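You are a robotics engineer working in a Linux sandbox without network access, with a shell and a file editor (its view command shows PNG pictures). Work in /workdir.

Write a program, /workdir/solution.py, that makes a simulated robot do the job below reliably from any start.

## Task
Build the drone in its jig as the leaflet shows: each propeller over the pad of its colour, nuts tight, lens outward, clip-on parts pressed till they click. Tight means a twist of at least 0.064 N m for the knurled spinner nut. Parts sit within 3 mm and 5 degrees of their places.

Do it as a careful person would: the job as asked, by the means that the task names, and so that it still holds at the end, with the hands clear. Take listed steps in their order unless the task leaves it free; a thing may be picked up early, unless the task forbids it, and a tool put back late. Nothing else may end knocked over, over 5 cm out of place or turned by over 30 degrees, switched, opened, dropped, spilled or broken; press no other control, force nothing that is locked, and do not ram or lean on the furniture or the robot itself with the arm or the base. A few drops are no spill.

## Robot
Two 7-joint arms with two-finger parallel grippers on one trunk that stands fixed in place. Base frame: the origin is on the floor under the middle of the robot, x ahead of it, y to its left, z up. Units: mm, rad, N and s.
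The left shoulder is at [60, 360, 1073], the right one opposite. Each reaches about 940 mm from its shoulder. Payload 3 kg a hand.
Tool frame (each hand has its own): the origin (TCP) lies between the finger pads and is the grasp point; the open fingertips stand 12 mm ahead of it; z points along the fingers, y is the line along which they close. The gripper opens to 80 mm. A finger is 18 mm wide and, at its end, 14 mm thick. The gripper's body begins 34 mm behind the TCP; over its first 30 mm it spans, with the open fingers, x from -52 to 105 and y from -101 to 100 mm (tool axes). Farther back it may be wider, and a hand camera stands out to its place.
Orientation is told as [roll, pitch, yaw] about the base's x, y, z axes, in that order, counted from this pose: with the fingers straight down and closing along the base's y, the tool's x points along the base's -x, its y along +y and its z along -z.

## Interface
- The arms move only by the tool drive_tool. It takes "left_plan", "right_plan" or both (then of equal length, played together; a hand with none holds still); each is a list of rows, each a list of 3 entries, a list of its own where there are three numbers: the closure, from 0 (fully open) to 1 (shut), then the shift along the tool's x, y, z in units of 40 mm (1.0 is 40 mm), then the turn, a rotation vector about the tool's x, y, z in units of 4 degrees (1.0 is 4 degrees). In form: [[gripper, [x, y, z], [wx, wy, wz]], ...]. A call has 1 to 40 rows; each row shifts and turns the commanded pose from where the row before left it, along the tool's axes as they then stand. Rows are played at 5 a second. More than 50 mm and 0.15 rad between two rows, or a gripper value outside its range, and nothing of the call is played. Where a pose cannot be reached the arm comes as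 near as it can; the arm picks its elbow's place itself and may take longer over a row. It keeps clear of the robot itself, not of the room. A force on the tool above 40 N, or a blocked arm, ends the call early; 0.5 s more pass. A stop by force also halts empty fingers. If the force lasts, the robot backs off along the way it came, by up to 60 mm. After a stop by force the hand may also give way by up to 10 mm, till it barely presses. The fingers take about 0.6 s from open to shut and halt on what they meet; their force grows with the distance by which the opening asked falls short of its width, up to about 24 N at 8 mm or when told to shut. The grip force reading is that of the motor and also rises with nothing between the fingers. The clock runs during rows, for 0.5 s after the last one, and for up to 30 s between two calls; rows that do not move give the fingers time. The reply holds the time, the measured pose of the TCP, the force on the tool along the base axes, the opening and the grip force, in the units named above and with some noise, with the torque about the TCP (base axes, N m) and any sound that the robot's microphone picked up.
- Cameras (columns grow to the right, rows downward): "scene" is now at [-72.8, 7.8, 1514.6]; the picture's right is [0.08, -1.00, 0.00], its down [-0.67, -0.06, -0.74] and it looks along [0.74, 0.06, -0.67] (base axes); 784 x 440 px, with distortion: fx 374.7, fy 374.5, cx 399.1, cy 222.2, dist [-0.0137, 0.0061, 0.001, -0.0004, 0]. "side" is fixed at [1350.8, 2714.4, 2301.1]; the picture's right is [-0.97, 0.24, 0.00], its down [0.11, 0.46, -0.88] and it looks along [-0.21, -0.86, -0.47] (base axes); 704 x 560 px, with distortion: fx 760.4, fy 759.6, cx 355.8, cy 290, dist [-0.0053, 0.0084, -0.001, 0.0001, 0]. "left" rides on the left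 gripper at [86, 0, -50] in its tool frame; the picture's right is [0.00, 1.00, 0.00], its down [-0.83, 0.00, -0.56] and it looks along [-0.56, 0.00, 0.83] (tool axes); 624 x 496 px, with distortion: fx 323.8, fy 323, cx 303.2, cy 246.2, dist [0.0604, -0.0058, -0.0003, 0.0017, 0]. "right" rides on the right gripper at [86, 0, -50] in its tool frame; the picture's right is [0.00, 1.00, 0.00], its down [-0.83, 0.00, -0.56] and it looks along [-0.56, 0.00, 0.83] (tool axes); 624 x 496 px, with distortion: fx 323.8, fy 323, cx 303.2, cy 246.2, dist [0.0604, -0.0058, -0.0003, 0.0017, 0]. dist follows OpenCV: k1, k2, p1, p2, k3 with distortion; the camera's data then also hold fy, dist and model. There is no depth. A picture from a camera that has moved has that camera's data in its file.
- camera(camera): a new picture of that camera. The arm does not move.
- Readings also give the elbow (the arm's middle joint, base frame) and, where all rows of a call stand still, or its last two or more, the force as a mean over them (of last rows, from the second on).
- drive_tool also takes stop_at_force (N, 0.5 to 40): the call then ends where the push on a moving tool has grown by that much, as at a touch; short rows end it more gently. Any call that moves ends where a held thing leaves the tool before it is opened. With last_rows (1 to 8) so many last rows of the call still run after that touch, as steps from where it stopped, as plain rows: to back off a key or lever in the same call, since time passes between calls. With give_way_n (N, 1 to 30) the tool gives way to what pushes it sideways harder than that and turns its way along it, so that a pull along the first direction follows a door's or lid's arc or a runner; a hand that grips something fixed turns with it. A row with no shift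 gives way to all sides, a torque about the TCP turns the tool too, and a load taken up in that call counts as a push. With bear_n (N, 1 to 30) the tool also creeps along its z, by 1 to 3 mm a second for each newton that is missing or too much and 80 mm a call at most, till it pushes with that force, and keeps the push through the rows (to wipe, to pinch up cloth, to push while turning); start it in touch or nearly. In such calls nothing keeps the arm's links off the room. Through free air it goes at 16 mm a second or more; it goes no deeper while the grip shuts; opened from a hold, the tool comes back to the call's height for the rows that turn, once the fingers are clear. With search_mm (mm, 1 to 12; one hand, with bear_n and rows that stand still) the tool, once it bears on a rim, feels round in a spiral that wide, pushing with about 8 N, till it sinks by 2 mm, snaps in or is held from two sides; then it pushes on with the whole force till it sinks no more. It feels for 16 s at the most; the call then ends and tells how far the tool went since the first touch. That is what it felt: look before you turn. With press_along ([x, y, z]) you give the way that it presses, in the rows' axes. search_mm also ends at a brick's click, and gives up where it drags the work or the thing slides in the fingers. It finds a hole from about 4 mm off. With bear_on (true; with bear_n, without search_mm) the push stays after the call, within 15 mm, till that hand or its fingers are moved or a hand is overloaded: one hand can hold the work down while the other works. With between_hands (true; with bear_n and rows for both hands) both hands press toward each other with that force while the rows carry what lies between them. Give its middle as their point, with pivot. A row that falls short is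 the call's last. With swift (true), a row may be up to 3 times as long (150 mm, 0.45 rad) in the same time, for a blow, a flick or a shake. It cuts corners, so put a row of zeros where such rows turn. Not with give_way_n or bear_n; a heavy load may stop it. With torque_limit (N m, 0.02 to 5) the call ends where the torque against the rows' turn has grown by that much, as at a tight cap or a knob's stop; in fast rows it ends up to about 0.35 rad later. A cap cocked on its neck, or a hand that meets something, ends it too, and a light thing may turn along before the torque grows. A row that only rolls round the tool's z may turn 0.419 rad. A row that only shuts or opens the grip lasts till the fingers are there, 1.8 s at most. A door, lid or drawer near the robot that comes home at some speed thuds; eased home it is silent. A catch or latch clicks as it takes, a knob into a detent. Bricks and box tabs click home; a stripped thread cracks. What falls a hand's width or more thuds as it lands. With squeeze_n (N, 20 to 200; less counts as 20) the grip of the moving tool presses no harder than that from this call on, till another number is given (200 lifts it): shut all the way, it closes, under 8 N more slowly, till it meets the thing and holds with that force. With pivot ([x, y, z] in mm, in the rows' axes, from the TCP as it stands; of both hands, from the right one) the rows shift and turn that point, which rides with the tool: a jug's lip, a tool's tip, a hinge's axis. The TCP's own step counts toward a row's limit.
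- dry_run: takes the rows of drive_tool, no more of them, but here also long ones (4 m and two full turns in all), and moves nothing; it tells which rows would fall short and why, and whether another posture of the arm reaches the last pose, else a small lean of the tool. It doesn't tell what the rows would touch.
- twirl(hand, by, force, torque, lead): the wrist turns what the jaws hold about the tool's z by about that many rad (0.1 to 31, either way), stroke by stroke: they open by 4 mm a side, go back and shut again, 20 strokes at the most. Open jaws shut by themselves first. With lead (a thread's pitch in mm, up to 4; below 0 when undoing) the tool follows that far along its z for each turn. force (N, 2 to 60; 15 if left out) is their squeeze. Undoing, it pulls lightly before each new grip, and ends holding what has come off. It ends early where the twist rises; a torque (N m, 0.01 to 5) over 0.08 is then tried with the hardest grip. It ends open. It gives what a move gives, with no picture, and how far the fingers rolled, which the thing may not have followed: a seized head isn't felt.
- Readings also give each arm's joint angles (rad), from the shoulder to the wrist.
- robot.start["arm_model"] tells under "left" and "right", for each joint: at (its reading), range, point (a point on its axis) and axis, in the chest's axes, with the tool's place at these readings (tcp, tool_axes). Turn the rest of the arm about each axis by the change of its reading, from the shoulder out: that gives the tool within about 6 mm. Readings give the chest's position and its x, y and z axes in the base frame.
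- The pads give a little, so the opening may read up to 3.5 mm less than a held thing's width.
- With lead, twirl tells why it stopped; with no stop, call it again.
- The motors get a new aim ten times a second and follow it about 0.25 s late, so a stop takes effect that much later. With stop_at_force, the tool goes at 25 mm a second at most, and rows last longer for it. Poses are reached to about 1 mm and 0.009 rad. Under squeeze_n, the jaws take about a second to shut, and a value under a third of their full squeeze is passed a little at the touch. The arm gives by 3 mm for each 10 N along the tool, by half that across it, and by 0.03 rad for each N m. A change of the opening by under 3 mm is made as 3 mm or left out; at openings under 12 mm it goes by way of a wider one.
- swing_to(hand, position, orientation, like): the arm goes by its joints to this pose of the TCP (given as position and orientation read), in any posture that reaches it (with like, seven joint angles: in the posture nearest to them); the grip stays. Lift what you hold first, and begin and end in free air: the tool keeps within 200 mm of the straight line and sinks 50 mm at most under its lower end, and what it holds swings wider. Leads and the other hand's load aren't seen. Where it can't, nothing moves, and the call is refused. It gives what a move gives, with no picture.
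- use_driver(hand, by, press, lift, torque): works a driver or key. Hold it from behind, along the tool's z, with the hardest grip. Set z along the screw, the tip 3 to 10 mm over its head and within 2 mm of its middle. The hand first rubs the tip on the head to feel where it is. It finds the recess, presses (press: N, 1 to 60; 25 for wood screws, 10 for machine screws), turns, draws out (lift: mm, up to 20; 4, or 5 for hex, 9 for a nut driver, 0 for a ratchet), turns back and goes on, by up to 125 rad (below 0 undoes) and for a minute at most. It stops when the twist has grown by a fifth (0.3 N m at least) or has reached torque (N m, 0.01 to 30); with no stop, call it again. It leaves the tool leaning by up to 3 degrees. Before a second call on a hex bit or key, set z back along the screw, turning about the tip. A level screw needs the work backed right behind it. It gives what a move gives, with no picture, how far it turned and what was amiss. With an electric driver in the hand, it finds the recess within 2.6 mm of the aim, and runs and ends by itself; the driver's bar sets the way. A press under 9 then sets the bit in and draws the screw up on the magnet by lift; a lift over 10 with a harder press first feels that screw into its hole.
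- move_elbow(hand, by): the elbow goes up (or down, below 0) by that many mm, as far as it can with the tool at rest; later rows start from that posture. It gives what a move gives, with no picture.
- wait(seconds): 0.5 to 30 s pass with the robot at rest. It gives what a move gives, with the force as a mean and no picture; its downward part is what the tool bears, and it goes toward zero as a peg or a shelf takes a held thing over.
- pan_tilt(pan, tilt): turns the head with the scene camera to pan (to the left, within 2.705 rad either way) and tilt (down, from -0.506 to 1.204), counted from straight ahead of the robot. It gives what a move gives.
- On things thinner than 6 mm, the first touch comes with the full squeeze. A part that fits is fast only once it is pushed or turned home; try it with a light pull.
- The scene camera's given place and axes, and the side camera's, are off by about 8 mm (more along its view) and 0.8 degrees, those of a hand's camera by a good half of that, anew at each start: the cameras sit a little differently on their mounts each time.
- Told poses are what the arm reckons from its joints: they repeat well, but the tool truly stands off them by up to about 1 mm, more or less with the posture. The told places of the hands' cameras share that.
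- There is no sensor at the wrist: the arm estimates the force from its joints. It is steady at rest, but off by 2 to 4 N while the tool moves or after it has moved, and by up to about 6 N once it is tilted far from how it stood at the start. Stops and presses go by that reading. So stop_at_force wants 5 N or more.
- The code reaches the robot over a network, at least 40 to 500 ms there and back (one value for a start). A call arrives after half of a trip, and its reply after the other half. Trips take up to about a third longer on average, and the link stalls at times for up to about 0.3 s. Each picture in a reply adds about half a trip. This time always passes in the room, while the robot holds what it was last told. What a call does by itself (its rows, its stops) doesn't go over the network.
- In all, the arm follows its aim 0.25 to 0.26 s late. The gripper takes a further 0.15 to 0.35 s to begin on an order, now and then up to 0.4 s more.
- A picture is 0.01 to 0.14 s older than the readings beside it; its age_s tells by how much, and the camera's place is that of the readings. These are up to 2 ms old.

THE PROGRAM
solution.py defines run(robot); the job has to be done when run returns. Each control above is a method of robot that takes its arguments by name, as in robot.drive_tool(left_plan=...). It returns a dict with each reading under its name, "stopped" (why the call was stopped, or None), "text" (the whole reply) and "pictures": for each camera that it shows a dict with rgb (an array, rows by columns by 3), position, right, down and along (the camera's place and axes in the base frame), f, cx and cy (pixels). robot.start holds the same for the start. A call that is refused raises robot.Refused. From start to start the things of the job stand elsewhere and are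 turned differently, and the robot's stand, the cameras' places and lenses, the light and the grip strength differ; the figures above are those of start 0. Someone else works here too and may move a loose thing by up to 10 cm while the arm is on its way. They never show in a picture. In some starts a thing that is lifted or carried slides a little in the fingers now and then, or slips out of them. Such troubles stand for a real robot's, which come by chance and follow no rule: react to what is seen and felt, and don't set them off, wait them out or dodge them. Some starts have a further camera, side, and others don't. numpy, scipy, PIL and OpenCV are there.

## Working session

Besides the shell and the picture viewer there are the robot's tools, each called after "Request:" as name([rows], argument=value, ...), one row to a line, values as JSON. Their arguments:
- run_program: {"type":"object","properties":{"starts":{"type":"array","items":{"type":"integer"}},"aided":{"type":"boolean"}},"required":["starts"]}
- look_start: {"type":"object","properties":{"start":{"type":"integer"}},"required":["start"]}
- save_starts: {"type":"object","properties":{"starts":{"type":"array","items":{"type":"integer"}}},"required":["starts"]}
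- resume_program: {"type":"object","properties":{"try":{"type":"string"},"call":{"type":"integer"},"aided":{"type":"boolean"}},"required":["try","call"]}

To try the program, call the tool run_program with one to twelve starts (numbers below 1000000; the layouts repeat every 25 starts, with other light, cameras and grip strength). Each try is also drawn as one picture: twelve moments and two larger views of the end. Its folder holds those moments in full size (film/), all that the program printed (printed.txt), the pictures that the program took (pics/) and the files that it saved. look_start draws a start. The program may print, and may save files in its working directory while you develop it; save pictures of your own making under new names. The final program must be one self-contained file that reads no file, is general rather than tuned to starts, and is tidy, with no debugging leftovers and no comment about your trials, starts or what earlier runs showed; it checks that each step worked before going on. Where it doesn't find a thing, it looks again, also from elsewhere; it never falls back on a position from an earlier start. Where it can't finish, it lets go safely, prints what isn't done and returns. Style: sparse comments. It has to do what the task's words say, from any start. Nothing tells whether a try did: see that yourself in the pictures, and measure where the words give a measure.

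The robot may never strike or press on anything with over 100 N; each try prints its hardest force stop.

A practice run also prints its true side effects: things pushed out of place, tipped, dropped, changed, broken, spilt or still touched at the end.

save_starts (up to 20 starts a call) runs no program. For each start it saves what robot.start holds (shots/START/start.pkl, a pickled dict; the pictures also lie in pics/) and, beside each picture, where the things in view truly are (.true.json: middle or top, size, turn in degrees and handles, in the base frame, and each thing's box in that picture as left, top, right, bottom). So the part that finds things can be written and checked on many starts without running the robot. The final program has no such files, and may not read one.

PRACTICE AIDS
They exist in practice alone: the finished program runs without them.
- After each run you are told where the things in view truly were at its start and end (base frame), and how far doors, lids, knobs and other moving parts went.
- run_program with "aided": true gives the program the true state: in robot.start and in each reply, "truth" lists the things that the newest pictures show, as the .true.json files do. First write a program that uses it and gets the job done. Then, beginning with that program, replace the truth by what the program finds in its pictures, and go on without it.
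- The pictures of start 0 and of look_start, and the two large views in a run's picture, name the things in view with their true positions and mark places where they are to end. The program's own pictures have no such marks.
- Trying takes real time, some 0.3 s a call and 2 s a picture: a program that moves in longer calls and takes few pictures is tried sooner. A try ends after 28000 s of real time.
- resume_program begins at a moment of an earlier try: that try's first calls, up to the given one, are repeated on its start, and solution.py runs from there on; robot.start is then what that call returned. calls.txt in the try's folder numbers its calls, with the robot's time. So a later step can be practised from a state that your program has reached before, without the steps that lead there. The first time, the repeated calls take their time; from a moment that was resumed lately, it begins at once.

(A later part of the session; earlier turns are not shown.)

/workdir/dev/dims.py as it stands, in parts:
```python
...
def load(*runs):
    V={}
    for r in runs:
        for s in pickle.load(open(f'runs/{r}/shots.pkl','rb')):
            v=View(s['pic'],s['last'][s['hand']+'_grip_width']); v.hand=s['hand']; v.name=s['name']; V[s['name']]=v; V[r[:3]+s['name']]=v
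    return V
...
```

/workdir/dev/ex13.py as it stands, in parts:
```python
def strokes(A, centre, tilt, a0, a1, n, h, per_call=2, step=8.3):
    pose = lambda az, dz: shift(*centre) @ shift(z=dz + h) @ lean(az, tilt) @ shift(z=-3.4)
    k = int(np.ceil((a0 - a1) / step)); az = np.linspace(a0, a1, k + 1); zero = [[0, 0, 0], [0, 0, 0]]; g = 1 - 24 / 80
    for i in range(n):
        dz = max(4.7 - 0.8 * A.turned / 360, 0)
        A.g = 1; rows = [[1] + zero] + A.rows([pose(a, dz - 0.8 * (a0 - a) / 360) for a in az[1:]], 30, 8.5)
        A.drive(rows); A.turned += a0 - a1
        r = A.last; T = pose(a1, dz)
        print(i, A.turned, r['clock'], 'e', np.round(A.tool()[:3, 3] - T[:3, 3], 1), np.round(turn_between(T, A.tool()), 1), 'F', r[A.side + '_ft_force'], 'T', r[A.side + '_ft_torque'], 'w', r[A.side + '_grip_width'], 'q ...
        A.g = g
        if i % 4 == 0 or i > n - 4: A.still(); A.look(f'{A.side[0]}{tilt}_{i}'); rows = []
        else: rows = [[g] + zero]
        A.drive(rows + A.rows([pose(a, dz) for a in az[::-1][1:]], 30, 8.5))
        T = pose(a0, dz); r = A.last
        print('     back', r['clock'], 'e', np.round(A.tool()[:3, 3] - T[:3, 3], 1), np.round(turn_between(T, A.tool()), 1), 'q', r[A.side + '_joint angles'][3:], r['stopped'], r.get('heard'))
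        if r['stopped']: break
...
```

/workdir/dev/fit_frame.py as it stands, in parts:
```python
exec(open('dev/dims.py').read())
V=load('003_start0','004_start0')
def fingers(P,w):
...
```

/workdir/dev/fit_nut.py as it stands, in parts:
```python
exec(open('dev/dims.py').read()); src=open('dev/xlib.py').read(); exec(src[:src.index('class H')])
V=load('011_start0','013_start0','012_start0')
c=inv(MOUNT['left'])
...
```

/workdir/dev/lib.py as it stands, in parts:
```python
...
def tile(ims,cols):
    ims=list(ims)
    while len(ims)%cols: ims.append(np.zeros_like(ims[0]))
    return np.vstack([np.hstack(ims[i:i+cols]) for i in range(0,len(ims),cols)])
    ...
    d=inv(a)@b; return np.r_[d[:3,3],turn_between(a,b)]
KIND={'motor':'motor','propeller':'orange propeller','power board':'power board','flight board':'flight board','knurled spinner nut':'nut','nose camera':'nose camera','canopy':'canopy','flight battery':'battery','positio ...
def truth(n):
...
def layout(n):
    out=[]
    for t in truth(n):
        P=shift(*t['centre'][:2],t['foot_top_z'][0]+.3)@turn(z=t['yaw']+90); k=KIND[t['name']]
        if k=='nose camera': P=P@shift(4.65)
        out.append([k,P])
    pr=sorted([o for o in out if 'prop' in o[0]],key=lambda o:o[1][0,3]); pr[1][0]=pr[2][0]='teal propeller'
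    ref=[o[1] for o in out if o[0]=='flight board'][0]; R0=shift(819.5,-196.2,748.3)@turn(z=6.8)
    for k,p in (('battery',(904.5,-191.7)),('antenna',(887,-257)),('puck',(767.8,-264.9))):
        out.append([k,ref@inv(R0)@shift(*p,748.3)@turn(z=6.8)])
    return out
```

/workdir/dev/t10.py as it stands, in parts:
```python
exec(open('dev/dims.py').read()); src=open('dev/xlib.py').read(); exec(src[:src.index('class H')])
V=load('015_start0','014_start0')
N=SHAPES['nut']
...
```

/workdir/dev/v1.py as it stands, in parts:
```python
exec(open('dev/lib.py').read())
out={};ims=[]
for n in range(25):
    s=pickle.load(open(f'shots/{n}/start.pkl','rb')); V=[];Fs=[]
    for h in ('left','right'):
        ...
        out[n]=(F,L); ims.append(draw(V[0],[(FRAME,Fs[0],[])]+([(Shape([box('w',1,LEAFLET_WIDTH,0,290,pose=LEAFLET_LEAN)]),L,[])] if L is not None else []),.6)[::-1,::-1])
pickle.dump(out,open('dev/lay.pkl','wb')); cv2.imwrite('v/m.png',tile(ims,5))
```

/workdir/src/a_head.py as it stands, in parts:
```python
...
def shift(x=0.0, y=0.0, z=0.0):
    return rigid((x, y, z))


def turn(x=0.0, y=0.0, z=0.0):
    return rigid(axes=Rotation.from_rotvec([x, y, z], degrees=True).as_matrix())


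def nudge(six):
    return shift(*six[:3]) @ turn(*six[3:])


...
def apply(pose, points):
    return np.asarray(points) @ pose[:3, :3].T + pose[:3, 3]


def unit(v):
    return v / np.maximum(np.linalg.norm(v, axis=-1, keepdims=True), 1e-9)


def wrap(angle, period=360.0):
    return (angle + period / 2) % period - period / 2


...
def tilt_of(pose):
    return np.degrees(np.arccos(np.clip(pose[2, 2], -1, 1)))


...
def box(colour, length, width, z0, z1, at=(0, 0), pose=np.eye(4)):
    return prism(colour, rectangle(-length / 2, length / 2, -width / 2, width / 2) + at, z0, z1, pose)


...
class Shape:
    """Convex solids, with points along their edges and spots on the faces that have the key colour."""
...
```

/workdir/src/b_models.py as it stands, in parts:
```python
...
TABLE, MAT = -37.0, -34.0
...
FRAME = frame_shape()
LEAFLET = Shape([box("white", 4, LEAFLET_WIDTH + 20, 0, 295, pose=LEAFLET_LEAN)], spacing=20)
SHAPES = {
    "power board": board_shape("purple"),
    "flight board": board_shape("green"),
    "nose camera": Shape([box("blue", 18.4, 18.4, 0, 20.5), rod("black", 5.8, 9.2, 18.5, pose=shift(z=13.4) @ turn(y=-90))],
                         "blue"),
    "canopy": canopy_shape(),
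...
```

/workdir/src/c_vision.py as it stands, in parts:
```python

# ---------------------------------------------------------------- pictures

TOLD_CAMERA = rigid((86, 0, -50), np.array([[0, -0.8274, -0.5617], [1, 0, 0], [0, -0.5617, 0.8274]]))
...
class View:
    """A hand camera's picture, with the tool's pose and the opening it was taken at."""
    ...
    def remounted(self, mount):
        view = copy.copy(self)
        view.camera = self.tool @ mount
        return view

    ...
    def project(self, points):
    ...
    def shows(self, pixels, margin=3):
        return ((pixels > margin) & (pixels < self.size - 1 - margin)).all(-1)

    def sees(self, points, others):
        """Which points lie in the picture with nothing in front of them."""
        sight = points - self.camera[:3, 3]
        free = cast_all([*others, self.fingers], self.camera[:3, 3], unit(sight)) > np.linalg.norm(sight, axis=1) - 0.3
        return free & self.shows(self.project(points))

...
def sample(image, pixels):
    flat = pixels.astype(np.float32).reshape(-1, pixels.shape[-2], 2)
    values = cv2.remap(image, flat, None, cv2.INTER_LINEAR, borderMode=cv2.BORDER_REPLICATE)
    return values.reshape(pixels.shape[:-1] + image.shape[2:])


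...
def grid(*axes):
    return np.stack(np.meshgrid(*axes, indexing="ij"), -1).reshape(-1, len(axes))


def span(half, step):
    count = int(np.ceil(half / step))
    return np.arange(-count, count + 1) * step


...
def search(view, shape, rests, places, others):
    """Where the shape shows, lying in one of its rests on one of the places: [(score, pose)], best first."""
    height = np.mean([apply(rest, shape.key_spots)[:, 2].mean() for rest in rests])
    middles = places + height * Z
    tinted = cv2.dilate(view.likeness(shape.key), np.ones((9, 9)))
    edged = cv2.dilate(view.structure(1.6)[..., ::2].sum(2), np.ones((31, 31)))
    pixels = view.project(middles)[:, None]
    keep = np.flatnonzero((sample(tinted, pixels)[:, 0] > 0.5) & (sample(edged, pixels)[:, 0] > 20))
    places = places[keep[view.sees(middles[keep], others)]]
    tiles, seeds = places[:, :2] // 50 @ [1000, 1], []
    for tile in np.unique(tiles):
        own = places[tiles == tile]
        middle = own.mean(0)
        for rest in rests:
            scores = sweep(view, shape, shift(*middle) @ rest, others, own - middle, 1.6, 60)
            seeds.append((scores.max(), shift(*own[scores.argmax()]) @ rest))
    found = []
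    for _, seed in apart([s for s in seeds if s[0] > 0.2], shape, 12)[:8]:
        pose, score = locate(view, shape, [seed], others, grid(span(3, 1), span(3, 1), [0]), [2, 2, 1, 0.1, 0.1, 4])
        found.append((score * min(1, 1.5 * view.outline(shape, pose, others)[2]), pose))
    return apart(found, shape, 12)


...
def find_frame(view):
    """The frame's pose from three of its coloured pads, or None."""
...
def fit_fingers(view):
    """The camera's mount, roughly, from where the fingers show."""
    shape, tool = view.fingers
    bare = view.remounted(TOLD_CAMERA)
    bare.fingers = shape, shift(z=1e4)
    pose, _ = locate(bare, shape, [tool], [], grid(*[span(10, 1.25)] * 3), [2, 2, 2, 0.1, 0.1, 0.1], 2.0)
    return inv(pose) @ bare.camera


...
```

View /workdir/v/m.png

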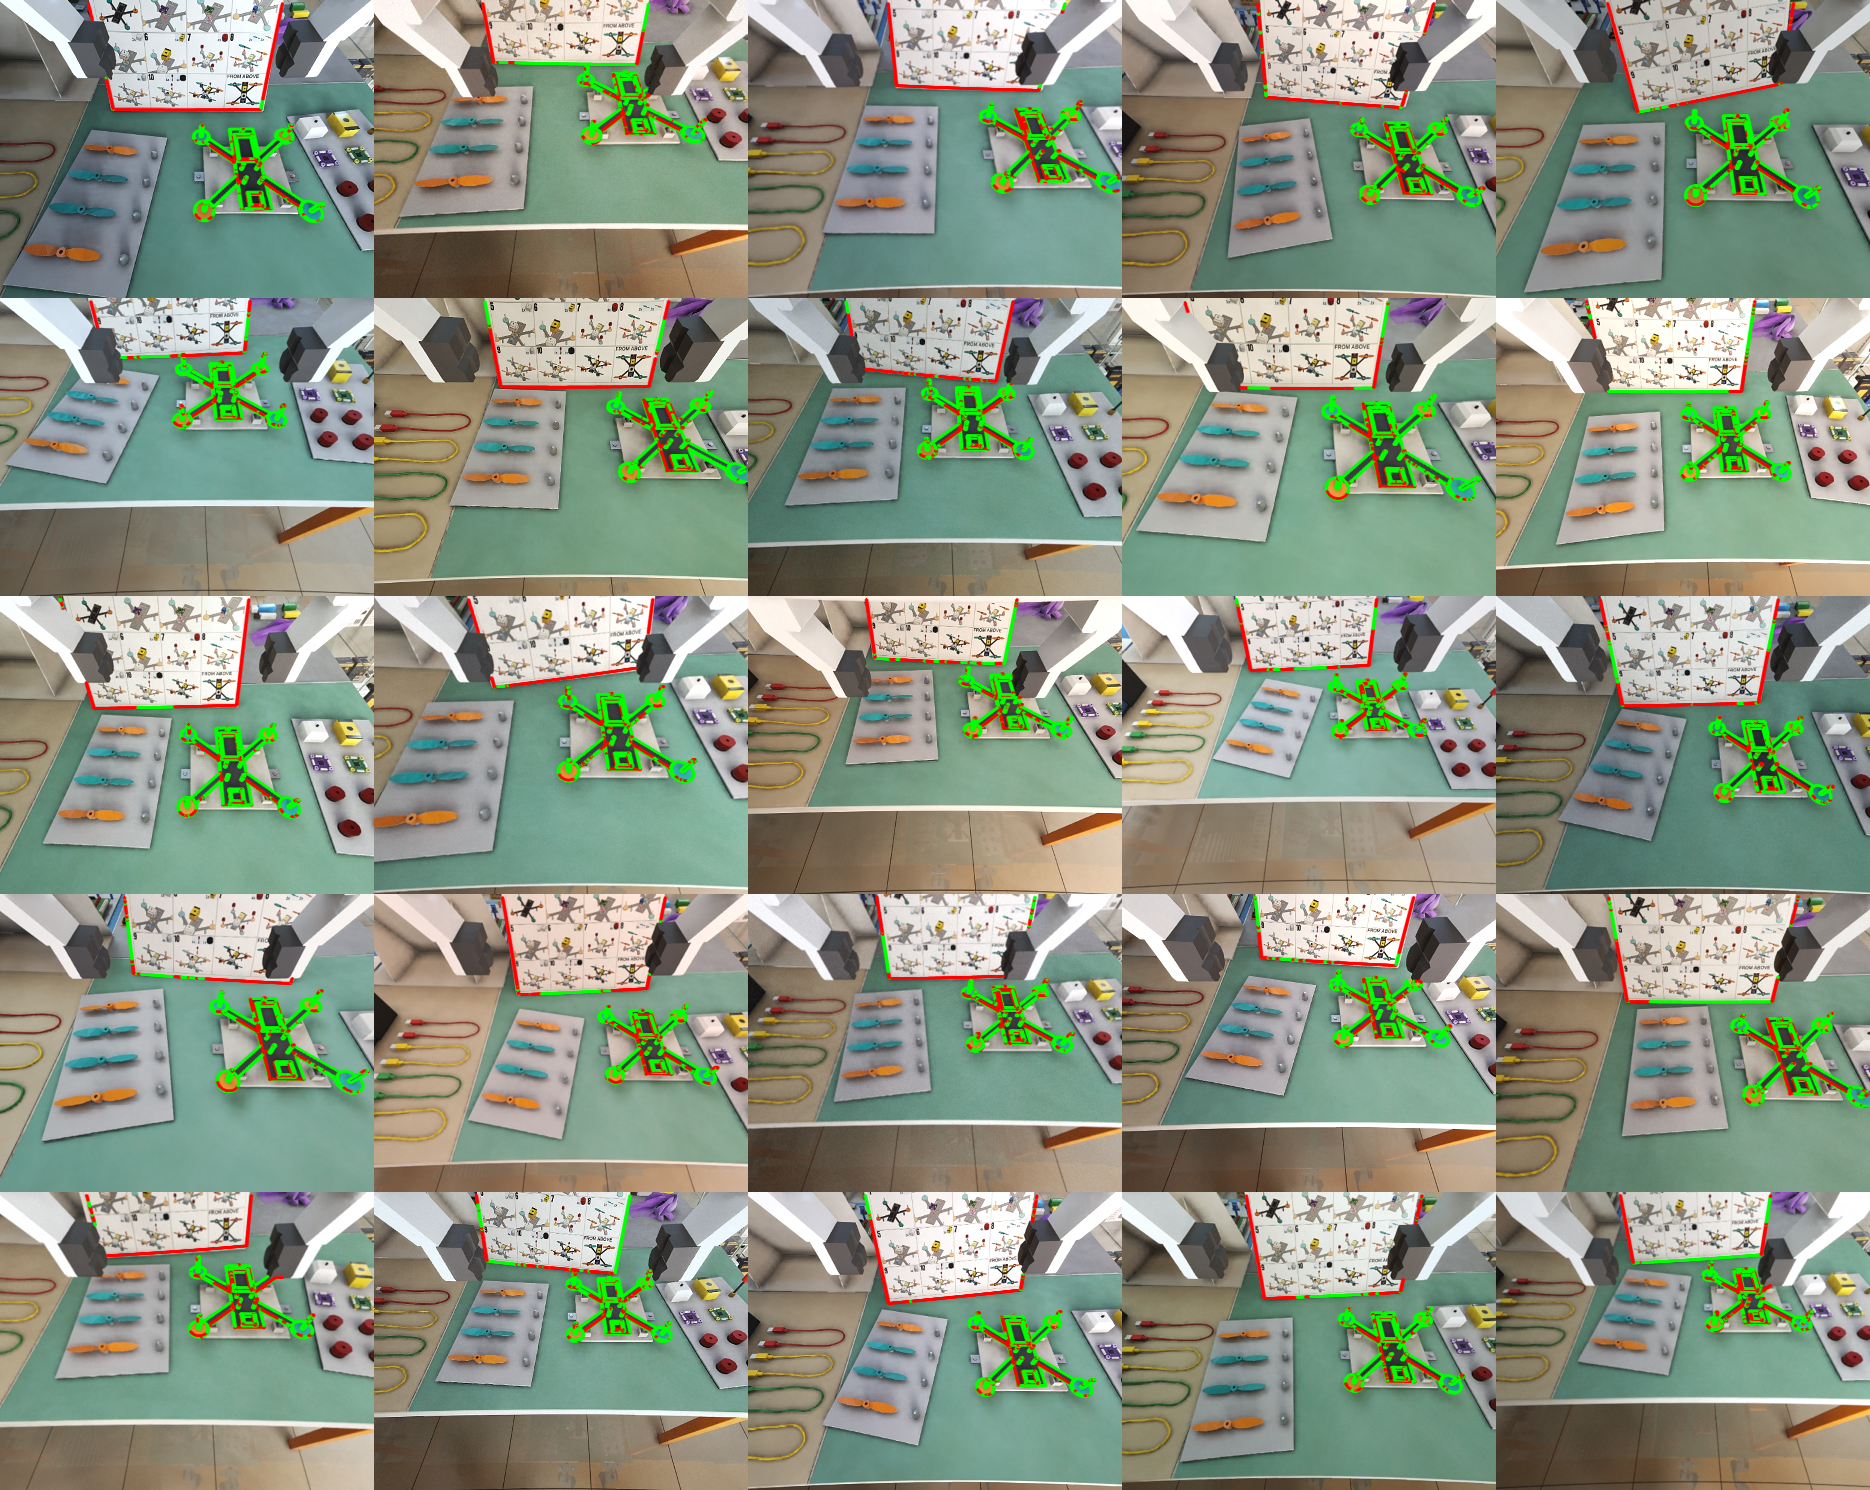

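```bash
cd /workdir && sed -i 's/grid(\*\[span(10, 1.25)\] \* 3)/grid(*[span(16, 1.5)] * 3)/' src/c_vision.py && cat > dev/v2.py <<'E'
exec(open('dev/lib.py').read())
lay=pickle.load(open('dev/lay.pkl','rb'))
PER={'power board':(90,10),'flight board':(90,10),'canopy':(90,10),'battery':(180,8),'nose camera':(360,15),'orange propeller':(180,5),'teal propeller':(180,5)}
T=collections.defaultdict(list);Fa=collections.defaultdict(list);tm=collections.Counter()
for n in range(int(sys.argv[1]),25,int(sys.argv[2])):
    s=pickle.load(open(f'shots/{n}/start.pkl','rb')); F,L=lay[n]; tr=layout(n)
    for h in ('left','right'):
        v=View(s['pictures'][h],80,TOLD_CAMERA); v=v.remounted(fit_fingers(v))
        Fh=find_frame(v); Fh=F if Fh is None else Fh
        for k,sh in SHAPES.items():
            if (h=='left')!=(k=='nut' or 'prop' in k): continue
            per,st=PER.get(k,(1,1)); rests=[turn(z=a) for a in np.arange(0,per,st)]
            places=apply(shift(*Fh[:3,3]),grid(span(250,2.5),span(480,2.5),[MAT+(7.8 if 'prop' in k else 0)]))
            t=time.time(); found=search(v,sh,rests,places,[(FRAME,Fh),(LEAFLET,L)]); tm[k]+=time.time()-t
            for kk,P in tr:
                if kk!=k: continue
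                m=[(sc,p) for sc,p in found if np.linalg.norm((p-P)[:2,3])<14]
                T[k].append(m[0][0] if m else 0)
                if not m or m[0][0]<.25: print(n,k,P[:3,3],'missed',[(round(sc,2),p[:3,3]) for sc,p in found[:2]],v.sees(P[None,:3,3]+8*Z,[]))
            fa=[(sc,p) for sc,p in found if all(np.linalg.norm((p-P)[:2,3])>=14 for kk,P in tr if kk==k)]
            Fa[k].append(fa[0][0] if fa else 0)
            if fa and fa[0][0]>.3: print(n,k,'false',round(fa[0][0],2),fa[0][1][:3,3])
for k in T: print(f'{k:18s} true',np.percentile(T[k],[0,10,50,100]),'false',np.percentile(Fa[k],[50,90,100]),round(tm[k]/len(Fa[k]),2))
E
(python3 dev/v2.py 0 2 > v/a.txt 2>&1 &) ; python3 dev/v2.py 1 2; sleep 15; cat v/a.txt
```

```text
Traceback (most recent call last):
  File "/workdir/dev/v2.py", line 14, in <module>
    t=time.time(); found=search(v,sh,rests,places,[(FRAME,Fh),(LEAFLET,L)]); tm[k]+=time.time()-t
                         ~~~~~~^^^^^^^^^^^^^^^^^^^^^^^^^^^^^^^^^^^^^^^^^^^^
  File "sol", line 462, in search
  File "sol", line 359, in sample
cv2.error: OpenCV(4.12.0) /io/opencv/modules/imgproc/src/imgwarp.cpp:1713: error: (-215:Assertion failed) dst.cols < SHRT_MAX && dst.rows < SHRT_MAX && src.cols < SHRT_MAX && src.rows < SHRT_MAX in function 'remap'
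Traceback (most recent call last):
  File "/workdir/dev/v2.py", line 14, in <module>
    t=time.time(); found=search(v,sh,rests,places,[(FRAME,Fh),(LEAFLET,L)]); tm[k]+=time.time()-t
                         ~~~~~~^^^^^^^^^^^^^^^^^^^^^^^^^^^^^^^^^^^^^^^^^^^^
  File "sol", line 462, in search
  File "sol", line 359, in sample
cv2.error: OpenCV(4.12.0) /io/opencv/modules/imgproc/src/imgwarp.cpp:1713: error: (-215:Assertion failed) dst.cols < SHRT_MAX && dst.rows < SHRT_MAX && src.cols < SHRT_MAX && src.rows < SHRT_MAX in function 'remap'
```

```bash
cd /workdir && python3 - <<'E'
s=open('src/c_vision.py').read()
s=s.replace('''    flat = pixels.astype(np.float32).reshape(-1, pixels.shape[-2], 2)
    values = cv2.remap(image, flat, None, cv2.INTER_LINEAR, borderMode=cv2.BORDER_REPLICATE)
    return values.reshape(pixels.shape[:-1] + image.shape[2:])''','''    count = pixels.size // 2
    rows = np.zeros((count // 500 + 1, 500, 2), np.float32)
    rows.reshape(-1, 2)[:count] = pixels.reshape(-1, 2)
    values = cv2.remap(image, rows, None, cv2.INTER_LINEAR, borderMode=cv2.BORDER_REPLICATE)
    return values.reshape(-1, *image.shape[2:])[:count].reshape(pixels.shape[:-1] + image.shape[2:])''')
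s=s.replace('''    pixels = view.project(middles)[:, None]
    keep = np.flatnonzero((sample(tinted, pixels)[:, 0] > 0.5) & (sample(edged, pixels)[:, 0] > 20))''','''    pixels = view.project(middles)
    keep = np.flatnonzero(view.shows(pixels) & (sample(tinted, pixels) > 0.5) & (sample(edged, pixels) > 20))''')
open('src/c_vision.py','w').write(s)
E
export OMP_NUM_THREADS=1 OPENBLAS_NUM_THREADS=1; python3 dev/v2.py 0 2 > v/a.txt 2>&1 & python3 dev/v2.py 1 2; wait; cat v/a.txt
```

```text
1 nut [605.  298.  748.3] missed [(np.float64(0.52), array([742.17, 302.24, 750.27])), (np.float64(0.5), array([671.98, 299.62, 750.45]))] [ True]
1 nut [815.  305.  748.3] missed [(np.float64(0.52), array([742.17, 302.24, 750.27])), (np.float64(0.5), array([671.98, 299.62, 750.45]))] [ True]
1 nut false 0.32 [697.8  127.62 750.21]
3 nut false 0.33 [763.77 163.68 752.56]
5 orange propeller [842.  354.  756.3] missed [(np.float64(0.52), array([634.82, 397.5 , 758.08])), (np.float64(0.08), array([648.89, 461.53, 758.05]))] [False]
5 nut false 0.33 [1002.9  -345.59  750.37]
7 nut [857.  241.  748.3] missed [(np.float64(0.5), array([714.78, 237.77, 747.27])), (np.float64(0.44), array([783.97, 241.11, 747.51]))] [ True]
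9 nut false 0.33 [760.37 165.6  748.81]
11 nut [621.  291.  748.3] missed [(np.float64(0.44), array([761.23, 298.51, 749.44])), (np.float64(0.42), array([828.56, 301.07, 749.2 ]))] [ True]
11 nut false 0.35 [763.2  166.72 749.31]
13 nut false 0.31 [721.67 -14.74 749.2 ]
15 canopy false 0.32 [ 819.4  -285.5   748.15]
17 nut false 0.35 [823.87 145.51 749.92]
21 nut [838.  250.  748.3] missed [(np.float64(0.44), array([756.46, 250.89, 749.05])), (np.float64(0.41), array([690.13, 255.91, 749.08]))] [ True]
21 nut false 0.33 [824.34 246.52 749.  ]
23 nut false 0.39 [762.21 166.84 748.94]
orange propeller   true [0.   0.41 0.5  0.56] false [0.13 0.14 0.15] 2.76
teal propeller     true [0.34 0.38 0.42 0.52] false [0.09 0.11 0.13] 1.65
nut                true [0.   0.29 0.43 0.63] false [0.33 0.35 0.39] 0.43
power board        true [0.26 0.31 0.35 0.53] false [0.03 0.08 0.08] 0.17
flight board       true [0.29 0.31 0.39 0.55] false [0.06 0.09 0.11] 1.46
nose camera        true [0.26 0.27 0.42 0.62] false [0.   0.   0.03] 0.11
canopy             true [0.54 0.59 0.69 0.79] false [0.21 0.25 0.32] 2.01
battery            true [0.39 0.56 0.65 0.72] false [0.17 0.24 0.26] 0.71
motor              true [0.44 0.53 0.56 0.61] false [0.09 0.14 0.15] 0.08
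antenna            true [0.53 0.53 0.56 0.61] false [0.11 0.13 0.15] 0.07
puck               true [0.55 0.59 0.66 0.71] false [0.15 0.18 0.2 ] 0.16
0 nut [613.  294.  748.3] missed [(np.float64(0.54), array([750.48, 273.03, 750.25])), (np.float64(0.49), array([814.04, 261.76, 750.32]))] [ True]
0 nut false 0.31 [820.91  -6.47 750.27]
2 nut [866.  295.  748.3] missed [(np.float64(0.42), array([652.1 , 297.54, 750.15])), (np.float64(0.42), array([719.16, 297.09, 750.13]))] [ True]
4 nut [685.  235.  748.3] missed [(np.float64(0.39), array([750.13, 236.64, 748.83])), (np.float64(0.39), array([612.64, 230.19, 748.74]))] [ True]
4 nut false 0.38 [763.77 166.46 748.82]
6 nut false 0.34 [763.49 171.69 750.09]
8 nut false 0.37 [763.09 167.23 749.63]
10 nut false 0.3 [766.59 162.87 750.85]
12 nut [889.  266.  748.3] missed [(np.float64(0.57), array([676.93, 255.07, 748.31])), (np.float64(0.55), array([747.01, 259.17, 748.29]))] [ True]
12 nut false 0.36 [873.47 267.19 747.89]
14 nut false 0.32 [765.57 165.59 752.89]
18 nut [768.  253.  748.3] missed [(np.float64(0.51), array([696.59, 268.11, 747.71])), (np.float64(0.45), array([828.93, 240.35, 747.68]))] [ True]
18 nut false 0.33 [811.12   1.33 747.49]
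20 nut [801.  242.  748.3] missed [(np.float64(0.6), array([729.75, 235.88, 750.49])), (np.float64(0.49), array([660.54, 231.8 , 750.34]))] [ True]
20 flight board [ 780.  -200.   748.3] missed [(np.float64(0.21), array([ 779.32, -207.86,  747.63])), (np.float64(0.1), array([937.41, 306.73, 747.64]))] [ True]
20 canopy false 0.36 [ 893.48 -422.28  747.68]
22 nut [774.  271.  748.3] missed [(np.float64(0.48), array([632.62, 293.77, 751.53])), (np.float64(0.45), array([835.15, 253.52, 751.49]))] [ True]
22 nut false 0.32 [763.65 165.66 751.35]
24 nut [768.  244.  748.3] missed [(np.float64(0.42), array([697.48, 128.06, 750.65])), (np.float64(0.39), array([694.69, 254.02, 750.73]))] [ True]
24 nut false 0.42 [697.48 128.06 750.65]
orange propeller   true [0.31 0.45 0.5  0.58] false [0.11 0.15 0.16] 2.45
teal propeller     true [0.26 0.33 0.42 0.51] false [0.08 0.11 0.13] 1.56
nut                true [0.   0.18 0.41 0.63] false [0.32 0.38 0.42] 0.39
power board        true [0.28 0.3  0.36 0.47] false [0.04 0.07 0.07] 0.16
flight board       true [0.21 0.28 0.4  0.53] false [0.06 0.1  0.11] 1.74
nose camera        true [0.27 0.36 0.44 0.61] false [0. 0. 0.] 0.11
canopy             true [0.33 0.54 0.73 0.82] false [0.22 0.28 0.36] 1.97
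battery            true [0.43 0.5  0.69 0.77] false [0.14 0.21 0.22] 0.75
motor              true [0.45 0.51 0.56 0.69] false [0.08 0.11 0.16] 0.08
antenna            true [0.49 0.55 0.57 0.62] false [0.1  0.12 0.13] 0.07
puck               true [0.58 0.58 0.66 0.72] false [0.16 0.21 0.23] 0.17
```

```bash
cd /workdir && cat >> dev/lib.py <<'E'
M0={'left': TOLD_CAMERA @ nudge([2.54, -2.18, 3.53, .15, -.06, .32]), 'right': TOLD_CAMERA @ nudge([4.6, 1.58, 1.0, .35, -.43, -.3])}
def load(*runs):
    V={}
    for r in runs:
        for s in pickle.load(open(f'/workdir/runs/{r}/shots.pkl','rb')):
            v=View(s['pic'],s['last'][s['hand']+'_grip_width'],M0[s['hand']]); v.hand=s['hand']; v.last=s['last']; V[r[:3]+s['name']]=v
    return V
E
cat > dev/v3.py <<'E'
exec(open('dev/lib.py').read())
V=load('004_start0'); F=shift(769.3,61.3,783.3)@turn(z=-.1)
vs=[V[f'004L{i}'] for i in (1,2,4,5,6,7,8)]
def jig(p):
    a,b,top,ty,tw,tz,cx,cy,cw,cz=p
    return Shape([box('w',2*a,2*b,-37,top)]+[box('s',tw,tw,-37,tz,(0,s*ty)) for s in (1,-1)]+[box('w',cw,cw,top,cz,(i*cx,j*cy)) for i in (1,-1) for j in (1,-1)])
# ortho pictures at two heights
ims=[]
for z in (-29,-18):
  for v in (vs[3],vs[5]):
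    g=grid(np.arange(130,-130,-.4),np.arange(130,-130,-.4),[z]); im=sample(v.rgb,v.project(apply(F,g))).reshape(650,650,3)[:,:,::-1].astype(np.uint8).copy()
    for k in range(-120,121,20):
        q=int((130-k)/.4); cv2.line(im,(q,0),(q,12),(0,0,255)); cv2.line(im,(0,q),(12,q),(0,0,255)); cv2.putText(im,str(k),(q-10,24),0,.35,(0,0,255)); cv2.putText(im,str(k),(14,q+4),0,.35,(0,0,255))
    ims.append(im)
cv2.imwrite('v/m.png',tile(ims,2))
def dot(a,b): return (a*b).sum(-1,keepdims=True)
def posture(sign,poses):
    sh=np.array([60,360*sign,1073.]); z=poses[...,:3,2]; cr=poses[...,:3,3]-207*z; f=unit(cr-sh-200*Z)
    for _ in range(5):
        ac=unit(f-dot(f,z)*z); w=cr-88*ac; st=np.linalg.norm(w-sh,axis=-1,keepdims=True); l=(w-sh)/st
        dip=np.arccos(np.clip((st**2+392.8**2-326.6**2)/(2*392.8*st),-1,1))+np.radians(12.1)
        f=np.cos(dip)*l-np.sin(dip)*unit(Z-l[...,2:]*l)
    x=-poses[...,:3,0]
    return st[...,0],np.degrees(np.arccos(dot(f,z)))[...,0],wrap(sign*np.degrees(np.arctan2(dot(np.cross(ac,x),-z),dot(ac,x)))[...,0]+45)-45
for n,v in load('004_start0','015_start0','010_start0','012_start0').items():
    q=np.degrees(v.last[v.hand+'_joint angles']); p=posture(1 if v.hand=='left' else -1,v.tool)
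    if abs(p[1]-q[5])>3 or abs(p[2]-q[6])>4: print(n,np.array(p),q[3:], round(180-tilt_of(v.tool)))
E
python3 dev/v3.py
```

```text
004g2 [ 531.92   44.41 -103.74] [ 112.41   56.21   40.68 -101.59] 45
004g3 [ 531.9    44.41 -103.75] [ 112.41   56.21   40.62 -101.59] 45
004f075 [526.67  48.69 -62.76] [112.99 -11.    49.27 -55.29] 0
004f1 [527.48  49.   -62.25] [112.82 -11.57  49.62 -54.77] 0
004L3 [575.45  30.3    4.97] [100.73  -9.51  30.48   9.68] 15
004L4 [657.73  60.18 -22.62] [ 74.48 -10.6   60.62 -17.42] 0
004L5 [674.23  63.49 -68.54] [ 67.38 -16.9   64.57 -61.02] 0
004L6 [ 642.53   47.71 -119.71] [  79.53  -25.5    50.42 -106.63] 10
004L7 [ 599.64   28.26 -155.46] [  92.07  -38.27   33.8  -134.42] 20
004L8 [ 544.96    4.53 -185.19] [ 105.83  -55.12    7.62 -114.88] 35
004L9 [ 524.47   19.52 -136.27] [  99.01 -120.72   12.61  -59.42] 45
004P0 [ 487.71   19.01 -176.54] [ 118.72  -46.7    27.22 -146.1 ] 20
004P1 [ 452.8    18.53 -176.82] [ 125.82  -48.99   27.79 -144.21] 10
004P2 [552.16  43.04 -89.84] [105.88 -25.38  46.18 -73.8 ] 0
004P3 [484.12  30.52 -88.79] [121.3  -28.59  33.98 -69.21] 0
004R3 [623.65  53.96 -49.34] [ 86.52 -13.01  54.77 -42.4 ] 0
004R4 [ 605.97   40.15 -109.55] [ 91.39 -24.12  42.69 -95.91] 10
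004R5 [ 555.07   18.38 -164.88] [ 103.42  -42.69   24.81 -139.17] 25
004R6 [ 566.33    7.97 -167.17] [  94.6   -67.21   -1.6  -108.29] 40
004R7 [ 540.94   29.47 -164.19] [ 107.6   -37.7    35.58 -141.41] 10
004R8 [ 570.57    2.84 -161.18] [  95.28  -63.03    4.98 -110.52] 40
004R9 [ 612.68   25.17 -165.46] [  87.78  -42.91   32.03 -139.  ] 25
015nut0 [484.28  19.55  -8.21] [ 123.01 -163.52   20.91  -15.3 ] 43
015l20_0 [ 676.7    36.73 -215.09] [  65.78  -27.79   38.5  -195.38] 20
015l20_4 [ 675.7    36.27 -214.8 ] [  66.18  -27.79   38.1  -195.32] 20
015l20_8 [ 675.47   35.79 -215.02] [  66.52  -26.3    37.3  -196.01] 20
015l20_9 [ 675.46   35.87 -214.91] [  66.41  -27.22   37.59 -195.32] 20
015l20_10 [ 676.41   36.25 -214.18] [  66.    -26.41   37.82 -195.38] 20
015l20_11 [ 675.48   35.79 -214.87] [  66.52  -25.5    37.18 -196.12] 20
015l43_0 [704.7   22.95 121.5 ] [  49.62  -42.23   22.57 -200.59] 43
015l43_2 [704.47  23.22 120.07] [  50.02  -41.08   22.4  -202.02] 43
015l43_3 [704.49  23.08 121.15] [  50.02  -40.79   22.4  -201.28] 43
015l43_4 [704.65  23.01 120.95] [  49.9   -40.28   22.17 -201.68] 43
015r [683.58  27.04 127.98] [  63.83  -26.41   25.61 -202.43] 35
015r35_0 [ 703.77   40.09 -109.05] [  52.08  -25.1    37.13 -113.62] 35
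015r35_8 [ 704.39   40.98 -108.47] [  51.62  -24.18   37.87 -113.27] 35
015r35_12 [ 703.74   40.34 -108.18] [  52.02  -24.98   37.41 -112.82] 35
015r35_16 [ 704.3    40.65 -109.16] [  51.39  -25.32   37.87 -113.39] 35
015r35_20 [ 704.31   40.35 -108.37] [  51.51  -25.73   37.47 -112.7 ] 35
015r35_24 [ 704.34   40.59 -108.53] [  51.51  -25.73   37.82 -112.82] 35
015r35_28 [ 703.57   40.13 -108.37] [  52.31  -23.38   36.9  -113.62] 35
015r35_31 [ 703.83   39.98 -108.57] [  52.08  -22.69   36.73 -114.02] 35
015r35_32 [ 704.84   40.63 -109.37] [  51.22  -22.4    37.47 -114.71] 35
015r35_33 [ 704.95   40.88 -108.79] [  50.88  -25.73   38.1  -112.99] 35
015end [681.41  29.51 129.47] [  64.52  -28.42   28.82 -201.22] 35
010s [303.35  50.28 -19.57] [157.79  -8.71  50.42 -12.78] 0
010mot0 [ 698.75   33.87 -175.63] [  54.09  -14.61   34.21 -170.28] 20
010m1 [ 669.87   33.11 -179.35] [  69.5    -8.71   33.12 -175.21] 20
010m2 [ 675.04   29.75 -180.15] [  66.98   -9.51   29.91 -175.33] 20
010m3 [ 666.92   34.67 -180.34] [  70.82   -9.8    34.78 -175.21] 20
010p1 [ 698.19   14.65 -179.03] [  52.83  -29.51   16.79 -164.21] 40
010p2 [ 703.07   14.57 -180.79] [  49.22  -29.22   16.67 -165.53] 40
010p3 [ 690.98   17.55 -180.59] [  57.52  -29.62   19.82 -164.78] 40
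010q1 [ 680.97   39.8  -179.51] [  64.11  -16.62   40.62 -172.17] 16
010q2 [ 684.61   38.65 -180.23] [  61.99  -17.02   39.48 -172.8 ] 16
010q3 [ 679.3    43.96 -180.12] [  64.92  -16.62   44.69 -172.92] 16
012s [ 632.03   29.22 -208.24] [  82.91  -30.6    31.8  -182.49] 26
012puc0 [ 593.7    20.1  -179.19] [  93.68  -37.3    24.92 -156.07] 14
012u1 [ 680.22   43.06 -178.81] [  63.43  -36.61   47.9  -163.58] 13
012up3 [ 679.79   40.71 -177.79] [  63.48  -37.13   45.61 -162.2 ] 14
012u2 [ 679.32   40.2  -177.79] [  63.43  -37.18   45.32 -162.09] 15
012u3 [ 676.88   44.96 -177.95] [  64.97  -35.52   49.68 -163.01] 14
012ant0 [ 648.99    8.55 -179.63] [  71.28  -51.8    -5.33 -132.12] 47
012a1 [ 711.46   12.4  -177.82] [  39.42  -46.01   17.59 -159.11] 47
012ap3 [ 716.57   14.08 -176.82] [  30.6   -43.49   19.48 -162.89] 47
012ap7 [ 717.68   14.66 -176.57] [  24.92  -37.13   20.68 -167.07] 47
012a2 [ 717.32   13.07 -176.43] [  19.88   -4.98   20.11 -176.7 ] 48
012a3 [ 709.13   14.09 -176.55] [   7.39   -5.1    31.63 -177.62] 46
```

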